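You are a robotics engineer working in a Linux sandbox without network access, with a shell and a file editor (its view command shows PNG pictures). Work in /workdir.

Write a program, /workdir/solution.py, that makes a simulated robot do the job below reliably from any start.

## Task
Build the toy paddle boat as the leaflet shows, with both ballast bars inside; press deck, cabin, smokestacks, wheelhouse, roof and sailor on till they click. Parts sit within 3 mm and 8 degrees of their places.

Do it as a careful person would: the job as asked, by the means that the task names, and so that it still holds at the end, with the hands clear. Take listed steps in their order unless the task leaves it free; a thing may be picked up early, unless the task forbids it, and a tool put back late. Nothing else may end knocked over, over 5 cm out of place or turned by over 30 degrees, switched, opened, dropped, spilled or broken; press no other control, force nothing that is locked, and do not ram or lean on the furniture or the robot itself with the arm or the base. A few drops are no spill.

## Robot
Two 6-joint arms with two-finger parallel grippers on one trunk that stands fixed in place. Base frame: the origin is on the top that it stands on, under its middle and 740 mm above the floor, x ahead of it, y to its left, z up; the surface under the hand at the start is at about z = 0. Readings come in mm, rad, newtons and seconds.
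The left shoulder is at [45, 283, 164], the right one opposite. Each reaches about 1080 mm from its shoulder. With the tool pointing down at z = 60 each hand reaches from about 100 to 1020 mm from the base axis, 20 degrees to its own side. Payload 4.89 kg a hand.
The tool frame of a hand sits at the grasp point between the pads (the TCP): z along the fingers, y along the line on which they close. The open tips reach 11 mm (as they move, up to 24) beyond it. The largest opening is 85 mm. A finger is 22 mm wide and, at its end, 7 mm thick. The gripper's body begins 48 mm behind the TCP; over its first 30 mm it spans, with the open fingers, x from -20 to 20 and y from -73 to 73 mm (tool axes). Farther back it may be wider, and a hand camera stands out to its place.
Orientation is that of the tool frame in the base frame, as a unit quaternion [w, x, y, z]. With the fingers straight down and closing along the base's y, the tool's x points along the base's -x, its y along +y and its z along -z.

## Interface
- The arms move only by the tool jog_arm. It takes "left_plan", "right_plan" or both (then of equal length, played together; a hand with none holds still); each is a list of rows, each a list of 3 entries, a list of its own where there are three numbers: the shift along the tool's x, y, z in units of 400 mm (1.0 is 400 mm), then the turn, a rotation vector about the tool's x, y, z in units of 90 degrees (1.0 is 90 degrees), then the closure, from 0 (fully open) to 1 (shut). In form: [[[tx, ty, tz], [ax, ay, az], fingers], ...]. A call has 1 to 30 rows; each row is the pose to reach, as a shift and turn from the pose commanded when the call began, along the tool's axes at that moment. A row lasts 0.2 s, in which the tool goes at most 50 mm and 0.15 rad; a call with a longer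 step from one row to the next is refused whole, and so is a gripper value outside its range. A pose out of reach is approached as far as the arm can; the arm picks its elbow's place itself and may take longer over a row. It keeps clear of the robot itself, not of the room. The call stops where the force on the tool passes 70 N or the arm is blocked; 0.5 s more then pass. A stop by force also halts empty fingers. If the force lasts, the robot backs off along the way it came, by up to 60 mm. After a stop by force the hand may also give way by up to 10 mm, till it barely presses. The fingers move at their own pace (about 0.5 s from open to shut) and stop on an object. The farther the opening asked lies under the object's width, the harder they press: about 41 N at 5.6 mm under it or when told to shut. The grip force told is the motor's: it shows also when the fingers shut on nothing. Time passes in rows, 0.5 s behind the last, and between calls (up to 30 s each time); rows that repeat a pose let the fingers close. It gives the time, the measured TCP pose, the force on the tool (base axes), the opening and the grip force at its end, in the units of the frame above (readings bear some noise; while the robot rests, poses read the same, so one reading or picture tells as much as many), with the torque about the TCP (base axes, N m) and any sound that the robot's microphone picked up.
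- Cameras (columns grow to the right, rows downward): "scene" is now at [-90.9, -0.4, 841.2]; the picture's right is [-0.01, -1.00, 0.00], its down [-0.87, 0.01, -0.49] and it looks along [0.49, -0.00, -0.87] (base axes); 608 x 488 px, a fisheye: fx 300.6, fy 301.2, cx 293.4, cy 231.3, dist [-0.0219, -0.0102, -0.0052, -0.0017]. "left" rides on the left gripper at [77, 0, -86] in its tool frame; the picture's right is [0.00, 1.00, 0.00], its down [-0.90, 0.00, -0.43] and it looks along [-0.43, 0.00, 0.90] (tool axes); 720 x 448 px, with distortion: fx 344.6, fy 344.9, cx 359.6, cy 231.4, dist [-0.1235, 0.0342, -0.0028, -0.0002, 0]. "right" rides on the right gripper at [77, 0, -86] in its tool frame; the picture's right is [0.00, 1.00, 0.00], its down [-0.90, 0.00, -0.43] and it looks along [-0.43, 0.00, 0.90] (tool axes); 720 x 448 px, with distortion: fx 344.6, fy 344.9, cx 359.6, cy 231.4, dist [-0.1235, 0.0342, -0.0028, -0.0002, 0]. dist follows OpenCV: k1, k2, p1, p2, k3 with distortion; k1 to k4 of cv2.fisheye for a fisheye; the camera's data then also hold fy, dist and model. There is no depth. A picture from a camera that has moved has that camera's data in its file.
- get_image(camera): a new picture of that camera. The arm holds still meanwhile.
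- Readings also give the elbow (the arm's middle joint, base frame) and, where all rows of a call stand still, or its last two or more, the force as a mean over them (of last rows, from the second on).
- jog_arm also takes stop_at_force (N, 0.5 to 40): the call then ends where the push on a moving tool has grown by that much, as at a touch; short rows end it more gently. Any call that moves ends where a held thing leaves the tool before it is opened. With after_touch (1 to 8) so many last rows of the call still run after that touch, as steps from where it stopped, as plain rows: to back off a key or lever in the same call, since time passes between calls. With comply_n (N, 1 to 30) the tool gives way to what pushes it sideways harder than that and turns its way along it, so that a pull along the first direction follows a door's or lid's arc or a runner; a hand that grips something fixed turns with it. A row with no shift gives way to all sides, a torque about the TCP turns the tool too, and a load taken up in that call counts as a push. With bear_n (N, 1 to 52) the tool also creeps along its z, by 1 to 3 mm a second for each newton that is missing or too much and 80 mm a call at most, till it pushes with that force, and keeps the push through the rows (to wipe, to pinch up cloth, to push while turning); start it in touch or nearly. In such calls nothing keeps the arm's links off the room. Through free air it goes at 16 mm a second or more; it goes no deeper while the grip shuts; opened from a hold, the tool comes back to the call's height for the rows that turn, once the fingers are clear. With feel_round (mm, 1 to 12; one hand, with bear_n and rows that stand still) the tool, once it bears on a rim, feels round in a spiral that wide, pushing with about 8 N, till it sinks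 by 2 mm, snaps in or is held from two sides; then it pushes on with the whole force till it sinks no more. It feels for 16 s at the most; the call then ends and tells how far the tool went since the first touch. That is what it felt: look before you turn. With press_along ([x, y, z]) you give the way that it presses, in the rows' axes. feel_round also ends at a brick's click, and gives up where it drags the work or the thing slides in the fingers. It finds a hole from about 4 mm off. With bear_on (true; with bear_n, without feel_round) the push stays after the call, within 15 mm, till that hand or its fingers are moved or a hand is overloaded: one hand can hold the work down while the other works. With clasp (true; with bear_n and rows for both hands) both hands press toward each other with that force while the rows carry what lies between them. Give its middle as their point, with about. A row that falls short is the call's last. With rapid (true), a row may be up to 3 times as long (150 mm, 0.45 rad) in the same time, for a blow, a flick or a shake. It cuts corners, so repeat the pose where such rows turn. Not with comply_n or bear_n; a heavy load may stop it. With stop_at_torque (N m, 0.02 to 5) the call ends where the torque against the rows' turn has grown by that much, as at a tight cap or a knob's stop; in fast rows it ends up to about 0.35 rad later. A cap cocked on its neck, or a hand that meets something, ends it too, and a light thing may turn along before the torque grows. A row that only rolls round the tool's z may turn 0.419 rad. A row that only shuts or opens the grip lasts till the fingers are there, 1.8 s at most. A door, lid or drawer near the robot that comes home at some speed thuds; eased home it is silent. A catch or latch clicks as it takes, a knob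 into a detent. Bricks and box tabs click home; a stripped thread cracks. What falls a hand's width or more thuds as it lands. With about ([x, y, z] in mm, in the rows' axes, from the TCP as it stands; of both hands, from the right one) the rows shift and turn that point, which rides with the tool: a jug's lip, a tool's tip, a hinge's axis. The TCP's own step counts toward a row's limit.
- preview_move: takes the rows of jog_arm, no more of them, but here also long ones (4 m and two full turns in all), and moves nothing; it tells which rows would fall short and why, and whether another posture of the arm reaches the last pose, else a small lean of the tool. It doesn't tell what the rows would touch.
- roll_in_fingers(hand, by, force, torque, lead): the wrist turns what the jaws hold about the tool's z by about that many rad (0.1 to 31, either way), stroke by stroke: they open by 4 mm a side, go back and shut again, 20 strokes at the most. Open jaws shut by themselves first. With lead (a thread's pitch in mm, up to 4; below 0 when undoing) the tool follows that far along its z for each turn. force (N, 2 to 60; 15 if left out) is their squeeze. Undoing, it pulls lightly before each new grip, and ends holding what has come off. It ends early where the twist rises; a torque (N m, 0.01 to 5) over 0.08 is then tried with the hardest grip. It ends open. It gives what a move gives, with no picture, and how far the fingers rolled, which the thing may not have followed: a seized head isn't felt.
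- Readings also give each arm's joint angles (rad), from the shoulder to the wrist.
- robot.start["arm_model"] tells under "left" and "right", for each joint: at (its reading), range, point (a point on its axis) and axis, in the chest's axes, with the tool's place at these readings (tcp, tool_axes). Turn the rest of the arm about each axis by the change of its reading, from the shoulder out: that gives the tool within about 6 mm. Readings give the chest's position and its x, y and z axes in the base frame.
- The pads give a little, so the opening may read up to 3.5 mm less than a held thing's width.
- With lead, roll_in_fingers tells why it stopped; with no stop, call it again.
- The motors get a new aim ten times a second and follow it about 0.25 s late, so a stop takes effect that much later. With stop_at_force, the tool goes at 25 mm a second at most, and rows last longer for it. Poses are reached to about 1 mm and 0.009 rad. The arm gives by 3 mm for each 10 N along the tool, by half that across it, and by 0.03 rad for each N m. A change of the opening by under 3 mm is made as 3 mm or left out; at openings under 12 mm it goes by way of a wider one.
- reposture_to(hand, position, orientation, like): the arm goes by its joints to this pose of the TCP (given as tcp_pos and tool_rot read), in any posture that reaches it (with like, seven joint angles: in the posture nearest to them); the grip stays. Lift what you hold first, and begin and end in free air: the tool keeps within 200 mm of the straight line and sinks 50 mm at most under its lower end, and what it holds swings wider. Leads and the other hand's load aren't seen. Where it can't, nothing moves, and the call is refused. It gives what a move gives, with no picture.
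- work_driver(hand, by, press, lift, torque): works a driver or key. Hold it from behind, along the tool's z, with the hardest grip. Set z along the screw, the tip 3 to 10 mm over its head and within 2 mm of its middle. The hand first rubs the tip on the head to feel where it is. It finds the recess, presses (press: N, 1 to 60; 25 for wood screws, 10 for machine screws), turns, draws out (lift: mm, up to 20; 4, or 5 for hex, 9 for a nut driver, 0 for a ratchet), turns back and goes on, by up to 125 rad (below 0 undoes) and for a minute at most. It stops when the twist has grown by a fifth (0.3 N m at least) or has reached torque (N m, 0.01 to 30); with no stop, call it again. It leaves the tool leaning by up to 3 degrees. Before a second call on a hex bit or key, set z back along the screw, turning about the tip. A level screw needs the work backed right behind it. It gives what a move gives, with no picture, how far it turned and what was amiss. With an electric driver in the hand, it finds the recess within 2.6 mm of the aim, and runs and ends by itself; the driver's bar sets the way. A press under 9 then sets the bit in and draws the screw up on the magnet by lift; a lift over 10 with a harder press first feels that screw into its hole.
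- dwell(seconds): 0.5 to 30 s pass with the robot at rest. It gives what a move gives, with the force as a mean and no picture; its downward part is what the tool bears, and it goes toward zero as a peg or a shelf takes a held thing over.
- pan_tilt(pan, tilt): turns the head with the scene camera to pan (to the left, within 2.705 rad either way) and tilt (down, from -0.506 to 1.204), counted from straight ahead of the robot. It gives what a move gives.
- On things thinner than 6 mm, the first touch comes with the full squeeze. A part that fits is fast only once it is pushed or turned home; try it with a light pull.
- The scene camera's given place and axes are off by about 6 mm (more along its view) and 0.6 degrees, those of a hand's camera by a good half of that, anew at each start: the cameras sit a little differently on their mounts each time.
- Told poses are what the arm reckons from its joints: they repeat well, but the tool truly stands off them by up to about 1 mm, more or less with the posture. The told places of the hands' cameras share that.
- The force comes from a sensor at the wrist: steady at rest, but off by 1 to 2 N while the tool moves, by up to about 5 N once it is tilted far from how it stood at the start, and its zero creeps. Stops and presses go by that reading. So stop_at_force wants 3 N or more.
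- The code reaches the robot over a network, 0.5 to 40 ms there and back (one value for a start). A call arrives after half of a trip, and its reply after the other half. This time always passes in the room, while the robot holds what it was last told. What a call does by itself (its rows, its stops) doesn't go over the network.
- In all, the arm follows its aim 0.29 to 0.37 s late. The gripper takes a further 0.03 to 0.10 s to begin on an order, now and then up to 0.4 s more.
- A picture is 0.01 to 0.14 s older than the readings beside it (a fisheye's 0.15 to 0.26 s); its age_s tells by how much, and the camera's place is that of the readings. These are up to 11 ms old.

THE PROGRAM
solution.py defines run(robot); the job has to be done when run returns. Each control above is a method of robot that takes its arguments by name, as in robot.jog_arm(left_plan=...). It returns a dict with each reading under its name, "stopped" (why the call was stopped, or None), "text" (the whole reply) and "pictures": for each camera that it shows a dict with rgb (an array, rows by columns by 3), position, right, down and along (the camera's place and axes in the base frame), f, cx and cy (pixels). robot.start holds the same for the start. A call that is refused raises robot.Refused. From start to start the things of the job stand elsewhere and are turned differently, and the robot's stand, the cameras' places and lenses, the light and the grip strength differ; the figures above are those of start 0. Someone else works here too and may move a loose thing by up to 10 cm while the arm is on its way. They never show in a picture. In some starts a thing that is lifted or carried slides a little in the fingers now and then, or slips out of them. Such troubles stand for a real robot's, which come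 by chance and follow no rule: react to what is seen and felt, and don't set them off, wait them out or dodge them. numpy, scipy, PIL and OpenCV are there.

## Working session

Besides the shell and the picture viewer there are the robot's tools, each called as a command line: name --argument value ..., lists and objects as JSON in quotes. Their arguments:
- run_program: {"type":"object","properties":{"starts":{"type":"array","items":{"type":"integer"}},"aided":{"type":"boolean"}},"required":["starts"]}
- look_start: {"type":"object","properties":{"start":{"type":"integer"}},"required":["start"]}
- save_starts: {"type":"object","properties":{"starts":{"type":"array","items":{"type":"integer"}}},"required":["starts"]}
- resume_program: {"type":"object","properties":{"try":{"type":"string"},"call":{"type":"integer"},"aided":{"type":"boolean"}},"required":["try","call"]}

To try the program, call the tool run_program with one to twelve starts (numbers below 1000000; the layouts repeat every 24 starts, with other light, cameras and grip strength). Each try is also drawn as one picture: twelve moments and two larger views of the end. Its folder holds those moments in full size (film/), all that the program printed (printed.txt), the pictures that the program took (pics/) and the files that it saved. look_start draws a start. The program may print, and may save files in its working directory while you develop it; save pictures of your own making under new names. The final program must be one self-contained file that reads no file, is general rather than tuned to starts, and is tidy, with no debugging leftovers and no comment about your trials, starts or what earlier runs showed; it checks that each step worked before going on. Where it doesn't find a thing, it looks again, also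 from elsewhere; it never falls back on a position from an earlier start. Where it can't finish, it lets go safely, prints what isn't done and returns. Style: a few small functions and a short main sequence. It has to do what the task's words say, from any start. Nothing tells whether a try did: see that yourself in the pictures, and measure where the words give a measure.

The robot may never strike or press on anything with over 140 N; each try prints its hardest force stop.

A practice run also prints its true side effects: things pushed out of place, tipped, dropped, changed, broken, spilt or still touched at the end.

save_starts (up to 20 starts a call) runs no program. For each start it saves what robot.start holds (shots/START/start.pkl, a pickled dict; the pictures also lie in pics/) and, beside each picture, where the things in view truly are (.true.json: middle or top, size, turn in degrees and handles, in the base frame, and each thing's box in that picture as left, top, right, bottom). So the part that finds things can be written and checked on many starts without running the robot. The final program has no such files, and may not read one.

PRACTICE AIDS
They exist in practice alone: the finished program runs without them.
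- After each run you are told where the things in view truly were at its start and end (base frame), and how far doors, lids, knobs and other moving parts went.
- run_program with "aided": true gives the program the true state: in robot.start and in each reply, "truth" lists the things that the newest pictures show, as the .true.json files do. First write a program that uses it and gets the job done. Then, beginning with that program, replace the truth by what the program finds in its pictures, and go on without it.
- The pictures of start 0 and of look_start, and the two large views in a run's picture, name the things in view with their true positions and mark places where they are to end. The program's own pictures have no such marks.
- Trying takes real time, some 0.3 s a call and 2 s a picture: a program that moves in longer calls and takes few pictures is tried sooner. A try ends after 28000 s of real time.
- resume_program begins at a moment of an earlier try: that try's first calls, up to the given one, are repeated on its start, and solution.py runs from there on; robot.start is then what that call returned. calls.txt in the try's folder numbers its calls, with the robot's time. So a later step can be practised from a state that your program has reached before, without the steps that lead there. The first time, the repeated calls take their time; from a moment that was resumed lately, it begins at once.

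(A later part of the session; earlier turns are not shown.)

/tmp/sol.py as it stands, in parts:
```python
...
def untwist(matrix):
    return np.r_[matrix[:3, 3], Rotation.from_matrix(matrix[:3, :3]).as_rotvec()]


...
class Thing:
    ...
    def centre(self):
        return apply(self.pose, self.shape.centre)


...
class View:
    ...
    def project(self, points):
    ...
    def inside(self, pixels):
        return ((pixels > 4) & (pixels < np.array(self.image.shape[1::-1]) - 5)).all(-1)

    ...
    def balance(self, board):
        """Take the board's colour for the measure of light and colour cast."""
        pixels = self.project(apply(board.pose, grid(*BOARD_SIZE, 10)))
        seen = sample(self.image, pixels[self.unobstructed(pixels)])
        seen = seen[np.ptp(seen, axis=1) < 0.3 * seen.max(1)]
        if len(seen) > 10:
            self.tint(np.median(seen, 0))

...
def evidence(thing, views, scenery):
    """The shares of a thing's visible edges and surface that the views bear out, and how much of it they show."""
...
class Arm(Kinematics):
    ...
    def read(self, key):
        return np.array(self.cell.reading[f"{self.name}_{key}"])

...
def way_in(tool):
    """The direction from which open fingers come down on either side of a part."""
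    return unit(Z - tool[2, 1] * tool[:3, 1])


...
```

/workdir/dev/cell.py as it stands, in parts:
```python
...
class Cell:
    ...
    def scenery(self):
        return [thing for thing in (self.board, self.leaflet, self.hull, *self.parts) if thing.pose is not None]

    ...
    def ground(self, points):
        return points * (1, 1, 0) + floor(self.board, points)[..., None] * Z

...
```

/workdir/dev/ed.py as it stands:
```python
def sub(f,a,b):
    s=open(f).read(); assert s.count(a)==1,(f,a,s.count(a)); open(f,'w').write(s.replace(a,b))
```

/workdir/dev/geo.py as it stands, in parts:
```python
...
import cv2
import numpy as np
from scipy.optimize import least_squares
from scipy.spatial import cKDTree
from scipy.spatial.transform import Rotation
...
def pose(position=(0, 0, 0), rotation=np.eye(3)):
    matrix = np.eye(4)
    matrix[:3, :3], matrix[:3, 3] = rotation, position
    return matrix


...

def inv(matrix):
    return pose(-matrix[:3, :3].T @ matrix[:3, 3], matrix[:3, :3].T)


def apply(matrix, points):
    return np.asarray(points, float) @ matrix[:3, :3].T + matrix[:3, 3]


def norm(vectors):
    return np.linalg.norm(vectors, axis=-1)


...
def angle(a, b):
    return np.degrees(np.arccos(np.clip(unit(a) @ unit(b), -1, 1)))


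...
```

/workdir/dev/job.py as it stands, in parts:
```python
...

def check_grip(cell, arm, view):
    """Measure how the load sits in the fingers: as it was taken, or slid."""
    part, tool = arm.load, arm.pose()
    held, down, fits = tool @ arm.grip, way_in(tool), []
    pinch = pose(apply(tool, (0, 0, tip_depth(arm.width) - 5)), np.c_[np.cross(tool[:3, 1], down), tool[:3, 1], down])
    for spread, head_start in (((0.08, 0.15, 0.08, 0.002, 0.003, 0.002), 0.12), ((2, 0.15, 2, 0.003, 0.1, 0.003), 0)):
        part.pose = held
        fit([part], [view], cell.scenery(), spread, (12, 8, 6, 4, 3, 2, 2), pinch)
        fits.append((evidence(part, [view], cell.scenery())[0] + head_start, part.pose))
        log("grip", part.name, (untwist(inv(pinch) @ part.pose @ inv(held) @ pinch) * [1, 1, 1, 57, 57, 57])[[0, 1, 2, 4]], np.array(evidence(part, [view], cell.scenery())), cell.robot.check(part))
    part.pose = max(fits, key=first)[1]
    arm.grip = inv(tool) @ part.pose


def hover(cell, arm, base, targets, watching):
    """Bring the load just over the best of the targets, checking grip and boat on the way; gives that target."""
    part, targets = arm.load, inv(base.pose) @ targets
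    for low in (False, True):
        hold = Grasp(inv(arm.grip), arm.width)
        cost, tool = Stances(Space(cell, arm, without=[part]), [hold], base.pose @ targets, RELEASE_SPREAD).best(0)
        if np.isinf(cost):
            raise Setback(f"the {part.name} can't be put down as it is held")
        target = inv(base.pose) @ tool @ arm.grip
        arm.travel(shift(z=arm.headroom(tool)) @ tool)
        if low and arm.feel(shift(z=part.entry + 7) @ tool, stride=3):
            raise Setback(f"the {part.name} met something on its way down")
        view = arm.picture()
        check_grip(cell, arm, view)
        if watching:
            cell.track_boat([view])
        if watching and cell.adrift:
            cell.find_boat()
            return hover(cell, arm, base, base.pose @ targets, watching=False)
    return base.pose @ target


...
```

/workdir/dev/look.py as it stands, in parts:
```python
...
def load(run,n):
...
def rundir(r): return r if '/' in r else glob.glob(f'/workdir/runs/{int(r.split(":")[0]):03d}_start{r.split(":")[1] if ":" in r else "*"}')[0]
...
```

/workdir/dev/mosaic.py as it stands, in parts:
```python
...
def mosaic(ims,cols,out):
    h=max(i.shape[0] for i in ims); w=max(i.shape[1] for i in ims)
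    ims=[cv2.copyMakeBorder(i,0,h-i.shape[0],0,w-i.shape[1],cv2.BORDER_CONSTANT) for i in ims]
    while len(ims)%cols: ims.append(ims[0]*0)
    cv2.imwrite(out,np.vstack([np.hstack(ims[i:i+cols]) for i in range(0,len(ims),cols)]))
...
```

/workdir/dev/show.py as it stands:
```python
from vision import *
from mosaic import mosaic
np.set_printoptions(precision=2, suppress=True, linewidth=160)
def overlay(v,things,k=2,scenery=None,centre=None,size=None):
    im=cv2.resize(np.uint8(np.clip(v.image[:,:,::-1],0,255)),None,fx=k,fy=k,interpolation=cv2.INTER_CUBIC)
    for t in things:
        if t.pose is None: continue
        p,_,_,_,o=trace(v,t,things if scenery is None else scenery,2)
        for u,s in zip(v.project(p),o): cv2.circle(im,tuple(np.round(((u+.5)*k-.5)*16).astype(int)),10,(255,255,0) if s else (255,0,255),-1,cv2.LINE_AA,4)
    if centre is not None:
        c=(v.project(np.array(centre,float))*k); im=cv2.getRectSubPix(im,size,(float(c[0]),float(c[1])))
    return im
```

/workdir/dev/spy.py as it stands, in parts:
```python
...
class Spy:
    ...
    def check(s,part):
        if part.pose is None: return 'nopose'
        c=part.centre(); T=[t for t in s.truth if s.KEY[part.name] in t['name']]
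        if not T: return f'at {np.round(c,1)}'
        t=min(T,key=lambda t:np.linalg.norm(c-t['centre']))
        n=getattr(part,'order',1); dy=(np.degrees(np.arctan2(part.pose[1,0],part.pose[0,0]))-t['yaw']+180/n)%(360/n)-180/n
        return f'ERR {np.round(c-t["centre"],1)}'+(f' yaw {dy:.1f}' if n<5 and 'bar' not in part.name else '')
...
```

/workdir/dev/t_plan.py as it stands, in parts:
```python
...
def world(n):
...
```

```bash
cd /workdir/dev; python look.py 18:15 94:9 95:9 96:9 97:9 98:9 99:9 100:9 101:9; grep -h "leant" ../runs/01[678]*/log.txt | sed 's/.*the \(left\|right\)/\1/' | sort | uniq -c; python - <<'E'
from t_plan import *
from look import load,rundir
for r in ['17:1','17:9','17:12','17:22']+[f'18:{s}' for s in (11,12,13,14,15,16,17,20)]:
    v,th=load(rundir(r),30); T=world(int(r.split(':')[1])).leaflet.pose
    print(r,untwist(inv(T)@th[1].pose)[[0,1,2,5]]*[1,1,1,57.3])
E
```

```text
      2 left upper arm leant on something, up to 25 N
17:1 [-2.06  0.47 -0.   -0.36]
17:9 [ 1.82  0.1  -0.   -0.03]
17:12 [ 2.96  0.79 -0.   -0.51]
17:22 [-4.38  0.29 -0.    0.83]
18:11 [-91.92  -9.83   0.    -0.05]
18:12 [ 2.02  1.07 -0.   -0.29]
18:13 [-0.19 -1.38 -0.    0.71]
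18:14 [-0.18 -0.46 -0.    0.53]
18:15 [ 1.18  5.28 -0.   -0.05]
18:16 [-1.98 -3.76 -0.    0.08]
18:17 [-61.91  -5.92   0.     0.9 ]
18:20 [ 1.75 -2.72  0.   -0.02]
```

View /workdir/v/a.png

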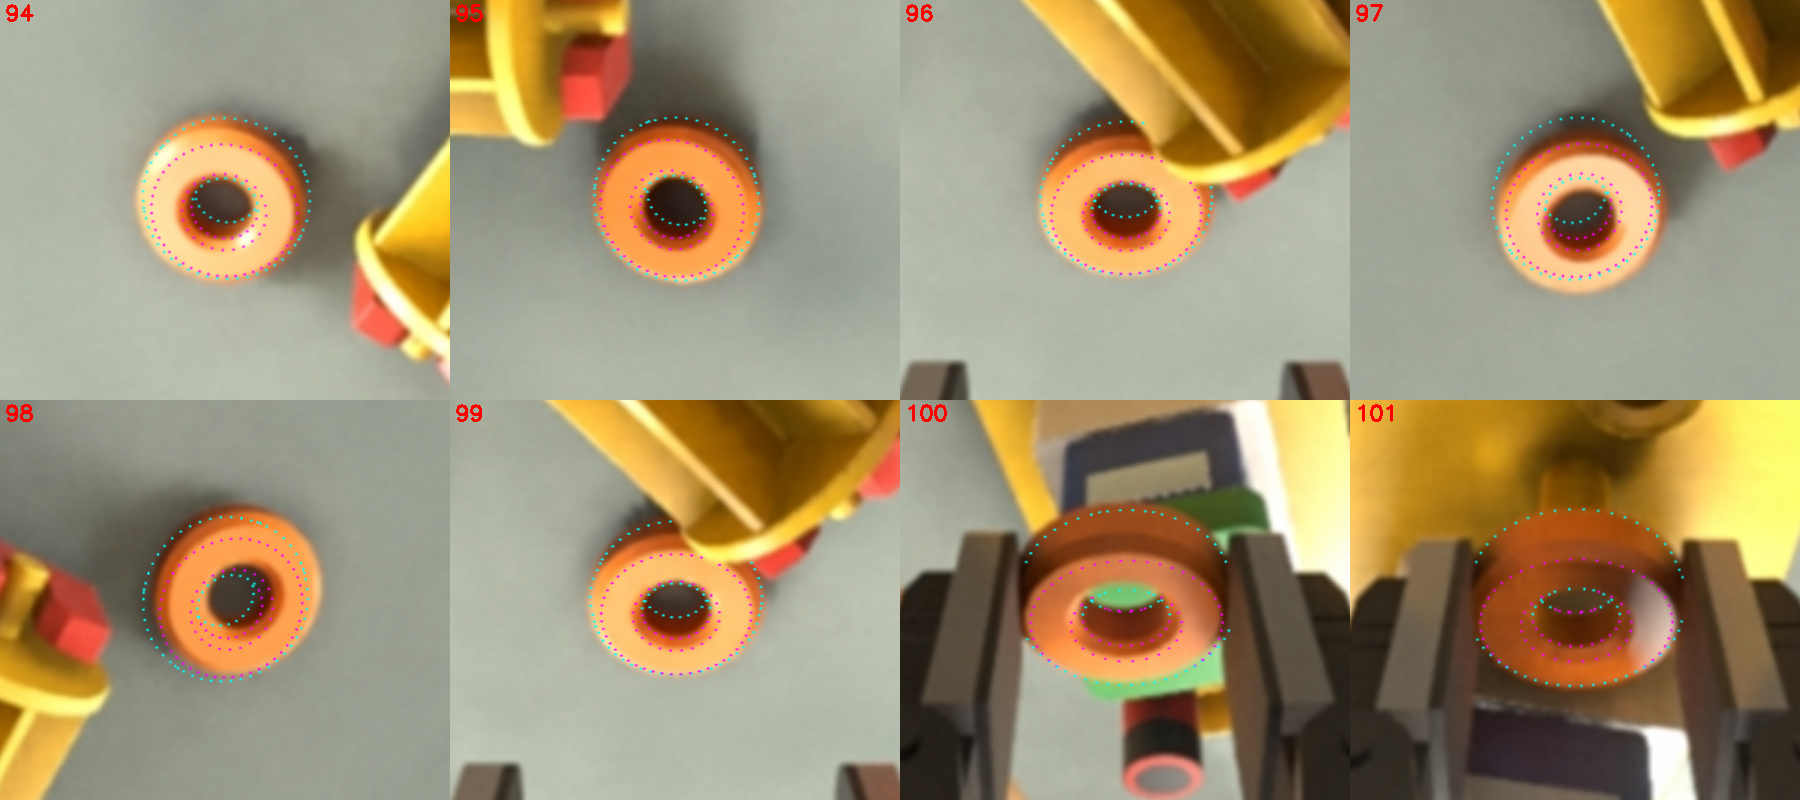

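```bash
cd /workdir/dev; sed -n '/#461 /,/#463 /p' ../runs/018_start15/log.txt | grep '#' | cut -c1-220; ./lg 18:15 | cut -c1-170 | sed -n '/^#603/,$p' | head -24; python - <<'E'
from look import *
ims=[]
for r in ('18:11','18:17'):
    v,_=load(rundir(r),1); _,th=load(rundir(r),2); v.balance(th[0])
    ims.append(overlay(v,th[:3],1.5)); print(evidence(th[1],[v],[]))
mosaic(ims,2,'/workdir/v/a.png')
E
```

```text
    #461 [1048s] jog_arm l17 {'stop_at_force': 4} t=933 [ 589.3 -225.9   36.4] F=[-0.5 -0.9  1.2] w=40.7 g=0.1 
    #462 [1050s] jog_arm l1  t=934 [ 590.3 -226.1   40.9] F=[-0.4  0.8  8.5] w=21.6 g=2.3 
    #463 [1051s] jog_arm l1  t=936 [ 590.2 -226.    41.3] F=[-0.1 -0.5  0.7] w=40.7 g=0.0 
#603 down [0.28 0.37 0.63] True
#610 P126 P127  boat [-0.44 0.33 0.24 -0.06 -0.03 -0.13] [0.79 0.75 0.25] ERR [-1.2 0.6 0.1] yaw -0.3
#610 examine mast 0.6 ERR [-0.3 -0.2 0.1] seat 0
#616 P128 P129  boat [ 0.06 -0.98 0.5 0.04 0.11 0.04] [0.6 0.85 0.1 ] ERR [-0.2 0.7 0.6] yaw -0.2
#616 examine paddle wheel 0.53 ERR [-0.2 0.4 0. ] seat 0
#622 P130 P131  boat [-0.03 0.77 0.12 -0.08 -0.08 -0.03] [0.5 0.81 0.23] ERR [-1. 0.7 0.6] yaw -0.2
#622 examine life ring 0.66 ERR [-0.9 0.7 -0.8] seat None
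#622 plan life ring inf inf
#622 SETBACK no hand can take the life ring
#629 P132 P133  boat [ 0.15 -0.09 0.38 -0. -0.13 0.18] [0.42 0.77 0.21] ERR [-0.8 0.9 0.8] yaw -0.0
#629 examine life ring 0.68 ERR [-0.7 0.9 -0.8] seat None
#629 plan life ring inf inf
#629 SETBACK no hand can take the life ring
#636 P134 P135  boat [-0.6 -0.27 0.11 0. 0.22 -0.37] [0.39 0.68 0.23] ERR [-0.7 0.4 0.7] yaw -0.3
#636 examine life ring 0.71 ERR [-0.8 0.9 -0.5] seat None
#643 P136 P137 find boat 0.17017040868131408
#643 SETBACK the boat is not to be found
#651 P138 P139  boat [ 0.2 -1.2 -0.68 0.16 0.21 0.37] [0.06 0.31 0.23] ERR [ 0.2 2.4 -2.4] yaw 1.6
#651 examine life ring 0.51 ERR [-0.6 0.7 -0.8] seat None
#657 P140 P141 find boat 0.18411359773217725
#657 SETBACK the boat is not to be found
#665 P142 P143  boat [ 0.25 1.79 -0.71 0.03 0.27 1.6 ] [0.05 0.19 0.09] ERR [ -0.3 7.2 -10.1] yaw 36.5
#665 examine life ring 0.51 ERR [-0.7 0.8 -0. ] seat None
#665 SETBACK no arm can take the picture
(np.float64(0.5360788253247204), np.float64(0.5153833481079755), np.float64(0.9211822660098522))
(np.float64(0.6000878167702852), np.float64(0.42778633313301284), np.float64(0.9605911330049262))
```

View /workdir/v/a.png

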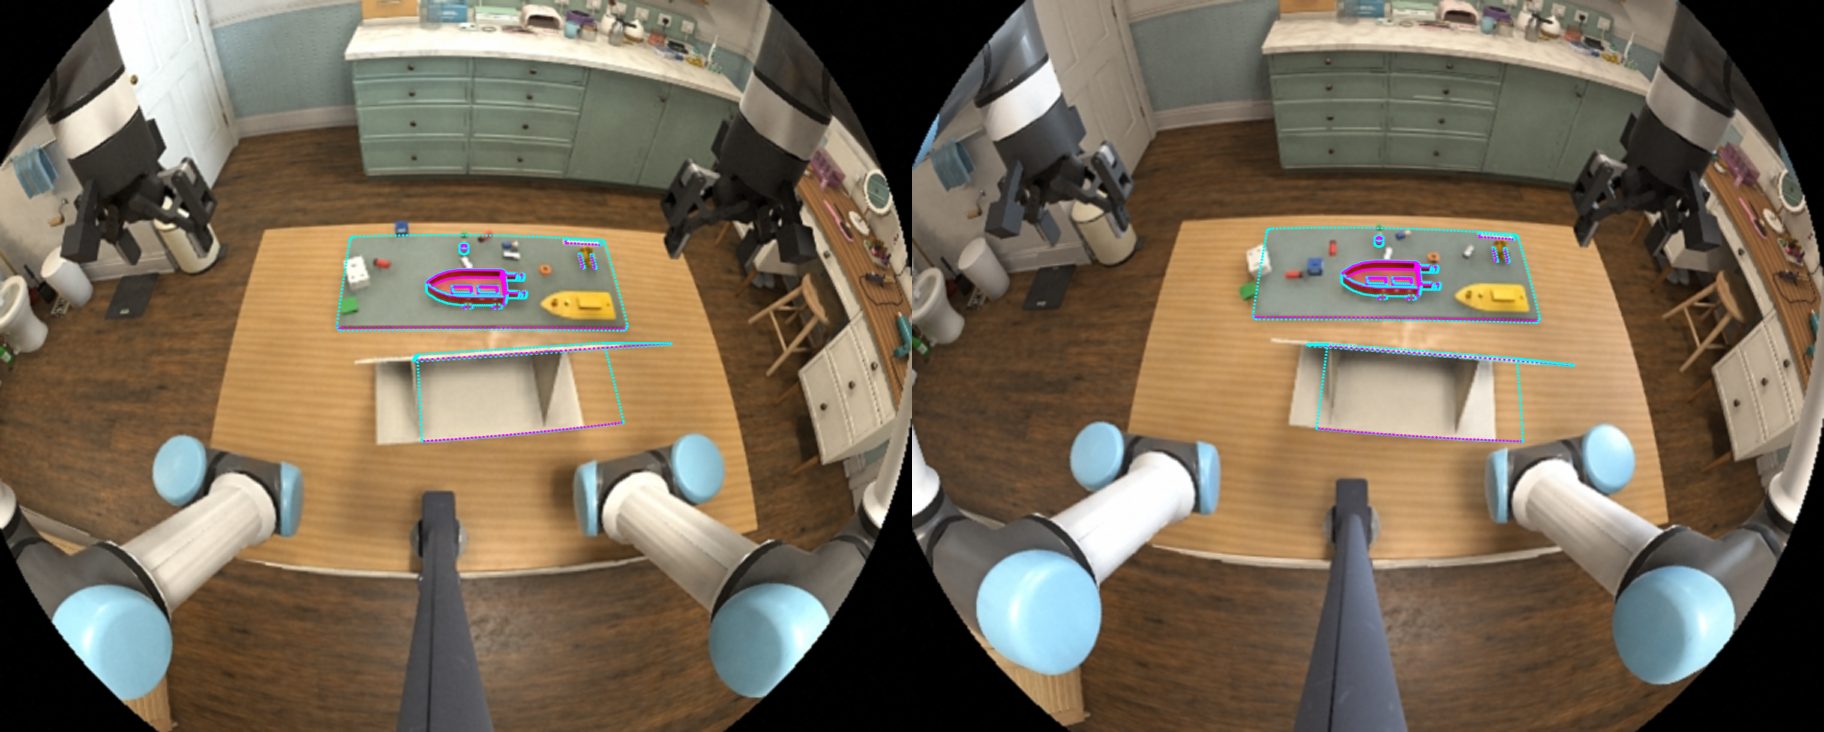

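```bash
cd /workdir/dev; python - <<'E'
from ed import sub
sub('geo.py','''def inv(matrix):
    return pose(-matrix[:3, :3].T @ matrix[:3, 3], matrix[:3, :3].T)


''','')
sub('geo.py','import numpy as np\n','import numpy as np\nfrom numpy.linalg import inv\n')
s=open('job.py').read()
a=s.index('def check_grip'); b=s.index('def hover')
s=s[:a]+'''def check_grip(cell, arm, view):
    """Measure how the load sits in the fingers: as it was taken, or slid toward the finger tips or the ground."""
    part, tool, fits = arm.load, arm.pose(), []
    ways = [way for way in (tool[:3, 2], -way_in(tool)) if angle(way, part.centre() - view.pose[:3, 3]) > 20]
    for slide in [0 * Z] + [length * way for way in ways for length in (3, 4.5, 6, 8)]:
        part.pose = pose(slide) @ tool @ arm.grip
        frame = pose(part.centre(), tool[:3, :3])
        fit([part], [view], cell.scenery(), (0.08, 0.15, 0.08, 0.002, 0.003, 0.002), (5, 4, 3, 2, 2), frame)
        doubt = 0.1 * slide.any() + 0.1 * norm(part.centre() - frame[:3, 3])
        fits.append((evidence(part, [view], cell.scenery())[0] - doubt, part.pose))
    part.pose = max(fits, key=first)[1]
    log("grip", part.name, np.array([f[0] for f in fits]), apply(inv(tool), part.centre()) - apply(arm.grip, part.shape.centre), cell.robot.check(part))
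    arm.grip = inv(tool) @ part.pose


'''+s[b:]
open('job.py','w').write(s)
E
cat > t_grip.py <<'E'
from look import *
import job,types
from spy import Spy
np.set_printoptions(precision=1, suppress=True, linewidth=200)
last=[]
job.log=lambda *a:last.append(a)
stats={}
for run in sorted(glob.glob('/workdir/runs/0*')):
    if int(run.split('/')[-1][:3])<int(sys.argv[1]) or int(run.split('start')[-1])%2!=int(sys.argv[2]): continue
    grip=None
    for f in sorted(glob.glob(run+'/v_*.pkl')):
        p=pickle.load(open(f,'rb')); w=p['world']
        if not w or not w['load'] or not p['truth']: grip=None; continue
        v,things=load(run,int(f[-7:-4])); part=v.load[0]
        if abs(np.linalg.det(things[2].pose)-1)>1e-3: continue
        if grip is None: grip=inv(v.tool)@part.pose
        part.pose=v.tool@grip
        if not v.inside(v.project(part.centre())): continue
        arm=types.SimpleNamespace(load=part,pose=lambda:v.tool,grip=grip)
        cell=types.SimpleNamespace(scenery=lambda:[t for t in things if t.pose is not None],robot=types.SimpleNamespace(check=lambda p:''))
        job.check_grip(cell,arm,v); grip=arm.grip
        c=part.centre(); T=[t for t in p['truth'] if Spy.KEY[part.name] in t['name']]
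        if not T: continue
        t=min(T,key=lambda t:norm(c-t['centre'])); e=(c-t['centre'])@v.tool[:3,:3]
        r=last[-1][2]; stats.setdefault(part.name,[]).append([r.max(),norm(e)])
        if norm(e)>2 or r.argmax(): print(run[-11:],f[-7:-4],part.name,np.round(r*100),'moved',last[-1][3],'err',e)
np.set_printoptions(precision=2)
for k,s in stats.items(): print(k,len(s),np.percentile(s,[0,50,100],axis=0).T.ravel())
E
export OMP_NUM_THREADS=1 OPENBLAS_NUM_THREADS=1; (python t_grip.py 17 0 >/tmp/g0 2>&1 & python t_grip.py 17 1 >/tmp/g1 2>&1; wait); cat /tmp/g0 /tmp/g1 | cut -c1-170; python -c "
import json;print([(t['name'],t['size']) for t in json.load(open('/workdir/shots/11/pics/000_scene.true.json'))])" 2>&1 | cut -c1-900
```

```text
018_start14 025 ballast bar [62. 34. 29. 22. 17. 34. 29. 22. 16.] moved [-0.2 -0.3 -0.1] err [ 2.7 -0.1  0.3]
018_start14 026 ballast bar [76. 43. 43. 41. 34. 43. 44. 41. 33.] moved [-0.1  0.3 -0.1] err [ 2.  -0.2 -0.1]
018_start14 032 paddle wheel [21.  9.  8. 11. 13.  9.  8. 11. 13.] moved [0.2 0.  0. ] err [-0.8  0.4 -3.1]
018_start14 033 paddle wheel [27. 14. 14. 16. 15. 14. 14. 16. 16.] moved [ 0.2 -0.2  0. ] err [-0.8  0.3 -3.4]
018_start20 029 ballast bar [65. 46. 45. 46. 45. 48. 45. 46. 45.] moved [0.  0.6 0. ] err [ 0.9  1.  -1.6]
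ballast bar 32 [0.3  0.62 0.86 0.19 0.8  2.72]
paddle wheel 28 [0.21 0.35 0.48 0.32 0.83 3.48]
deck 10 [0.52 0.56 0.65 0.4  0.82 0.95]
cabin 10 [0.5  0.58 0.77 0.15 0.61 0.89]
smokestack 26 [0.44 0.68 0.95 0.19 0.67 1.6 ]
wheelhouse 8 [0.61 0.64 0.79 0.27 0.6  0.88]
roof 8 [0.64 0.85 0.93 0.35 0.53 0.79]
life ring 6 [0.42 0.51 0.78 0.28 0.48 0.68]
sailor 6 [0.49 0.68 0.73 0.81 0.97 1.36]
mast 4 [0.7  0.77 0.85 0.43 0.75 0.89]
/017_start1 111 sailor [26. 33. 48. 48. 21. 22. 26. 37. 46.] moved [ 0.1 -0.3  4.5] err [-0.5 -0.6  0.1]
/017_start9 068 smokestack [42. 33. 37. 23. 28.] moved [ 0.2 -0.6  0.2] err [ 2.  -1.2  0.1]
018_start11 019 ballast bar [64. 37. 35. 31. 25. 36. 35. 31. 25.] moved [-0.  0. -0.] err [0.1 1.  1.7]
018_start11 046 cabin [14. 27. 42. 38. 18. 27. 42. 38. 18.] moved [ 0.4 -0.4  4.7] err [ 0.  -0.7  0.3]
018_start13 100 smokestack [40. 60. 45. 34. 36.] moved [-0.2 -0.4  2.8] err [-1.  -0.3  2.3]
018_start13 101 smokestack [45. 23. 29. 31. 33.] moved [-0.1  0.3 -0.1] err [-0.9  0.1  2.9]
018_start15 067 smokestack [46. 47. 32. 14. 13. 30. 29. 26. 24.] moved [-0.1 -0.6  2.9] err [ 0.3 -0.2  2.8]
ballast bar 52 [0.3  0.63 0.99 0.18 0.87 2.03]
paddle wheel 16 [0.33 0.43 0.55 0.27 0.79 1.18]
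deck 10 [0.52 0.58 0.69 0.63 1.01 1.37]
cabin 10 [0.42 0.57 0.69 0.5  0.87 1.41]
smokestack 28 [0.42 0.68 0.93 0.36 0.9  3.08]
wheelhouse 10 [0.53 0.66 0.78 0.3  0.59 1.14]
roof 10 [0.64 0.85 0.95 0.4  0.87 1.1 ]
life ring 10 [0.28 0.59 0.77 0.17 1.   1.17]
sailor 14 [0.45 0.65 0.82 0.3  0.72 1.45]
mast 8 [0.54 0.7  0.86 0.3  0.91 1.5 ]
Traceback (most recent call last):
  File "<string>", line 2, in <module>
    import json;print([(t['name'],t['size']) for t in json.load(open('/workdir/shots/11/pics/000_scene.true.json'))])
                        ~^^^^^^^^
TypeError: string indices must be integers, not 'str'
```

```bash
cd /workdir/dev; cat > t_l.py <<'E'
from look import *
ims=[]
for a in sys.argv[1:]:
    r,s,n=a.split(':'); v,things=load(rundir(r+':'+s),int(n)); t=v.load[0]
    im=overlay(v,[t],4,[x for x in things if x.pose is not None],t.centre(),(450,500)); cv2.putText(im,a,(5,20),0,0.7,(0,0,255),2); ims.append(im)
mosaic(ims,4,'/workdir/v/a.png')
E
python t_l.py 18:13:100 18:13:101 18:15:66 18:15:67 17:9:67 17:9:68 18:13:121 18:11:46
```

```text
Traceback (most recent call last):
  File "/workdir/dev/t_l.py", line 4, in <module>
    r,s,n=a.split(':'); v,things=load(rundir(r+':'+s),int(n)); t=v.load[0]
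                                                                 ~~~~~~^^^
IndexError: list index out of range
```

View /workdir/v/a.png

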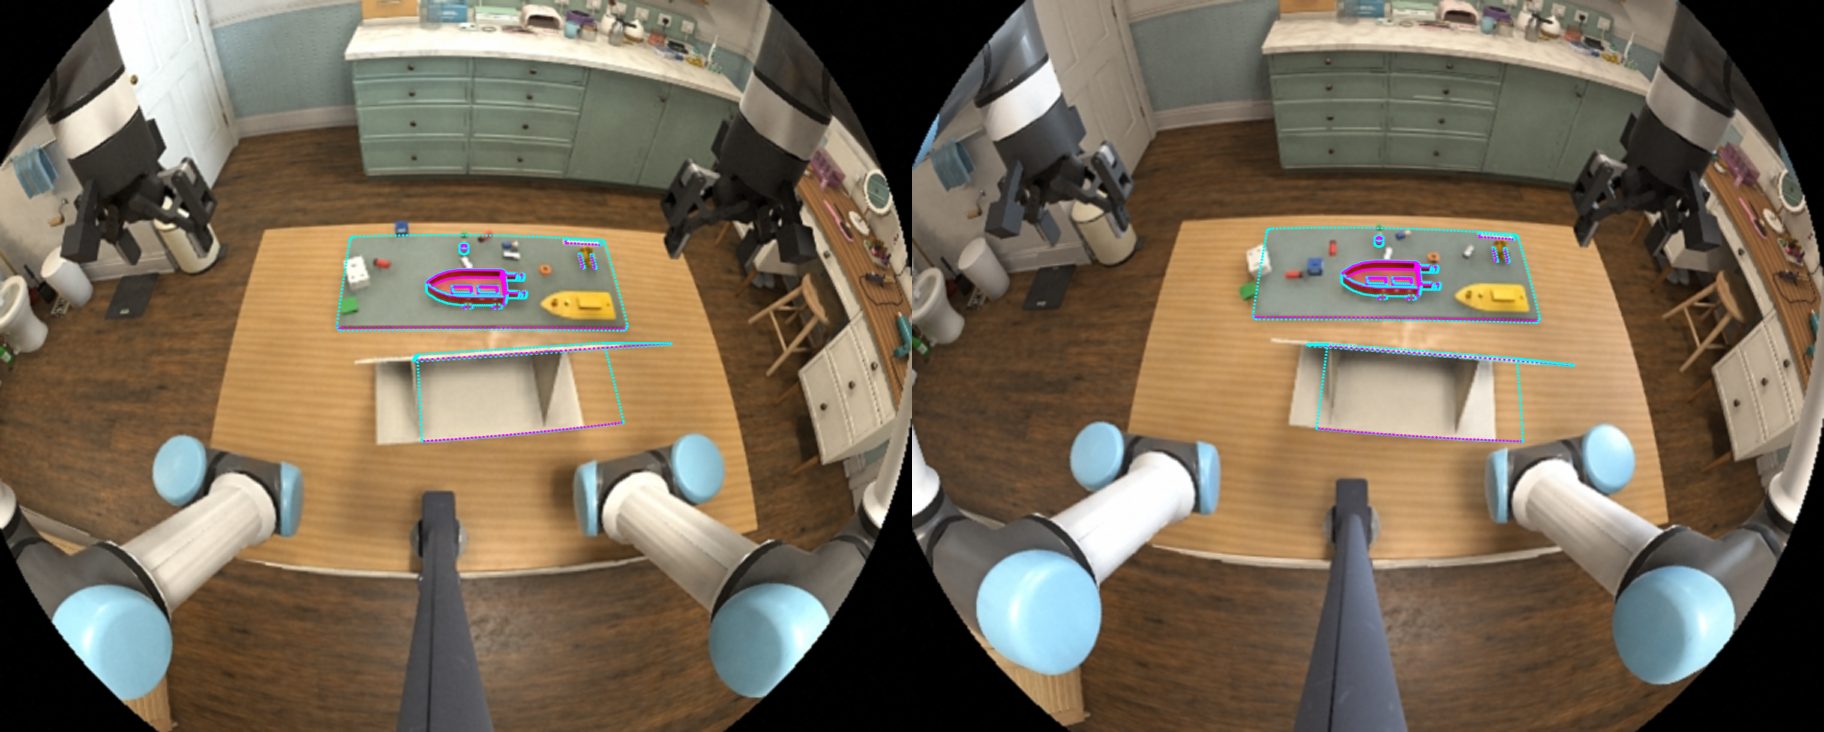

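```bash
cd /workdir/dev; python t_l.py 18:13:100 18:13:101 18:15:67 17:9:68 18:13:121 18:11:46 18:14:25 18:15:66 2>&1 | tail -1 || true; python t_l.py 18:13:100 18:13:101 18:15:67 17:9:68; ./lg 18:13 | grep -A7 "P100 " | cut -c1-150
```

```text
#454 P100 grip smokestack [ 0.09 -1. -0.04 0.33] [0.51 0.12 1. ] ERR [-0.3 1.3 -0.2]
#454 grip smokestack [ 0.05 -0.53 -0.59 2.76] [0.63 0.14 1. ] ERR [-0.3 0.6 -0.5]
#454  boat [ 0.51 -0.49 0.4 0.02 0.03 0.07] [0.76 0.98 0.23] ERR [0.8 0.5 0. ] yaw -0.4
#458 P101 grip smokestack [-0.63 0.87 0.13 -0.4 ] [0.61 0.07 1. ] ERR [ 0.1 -0.2 -0.5]
#458 grip smokestack [-1.71 1.1 -0.58 0.75] [0.53 0.08 1. ] ERR [ 1. -1.1 -1.1]
#458  boat [-0.31 0.02 -0.06 -0.01 -0.01 0.02] [0.76 0.93 0.23] ERR [ 0.6 0.3 -0. ] yaw -0.4
#461 down [-0.35 0.07 1.31] True
#469 P102 P103  boat [ 0.35 -0.03 -0.19 0.02 0.02 -0.08] [0.8 0.97 0.29] ERR [ 0.5 0.6 -0.2] yaw -0.4
```

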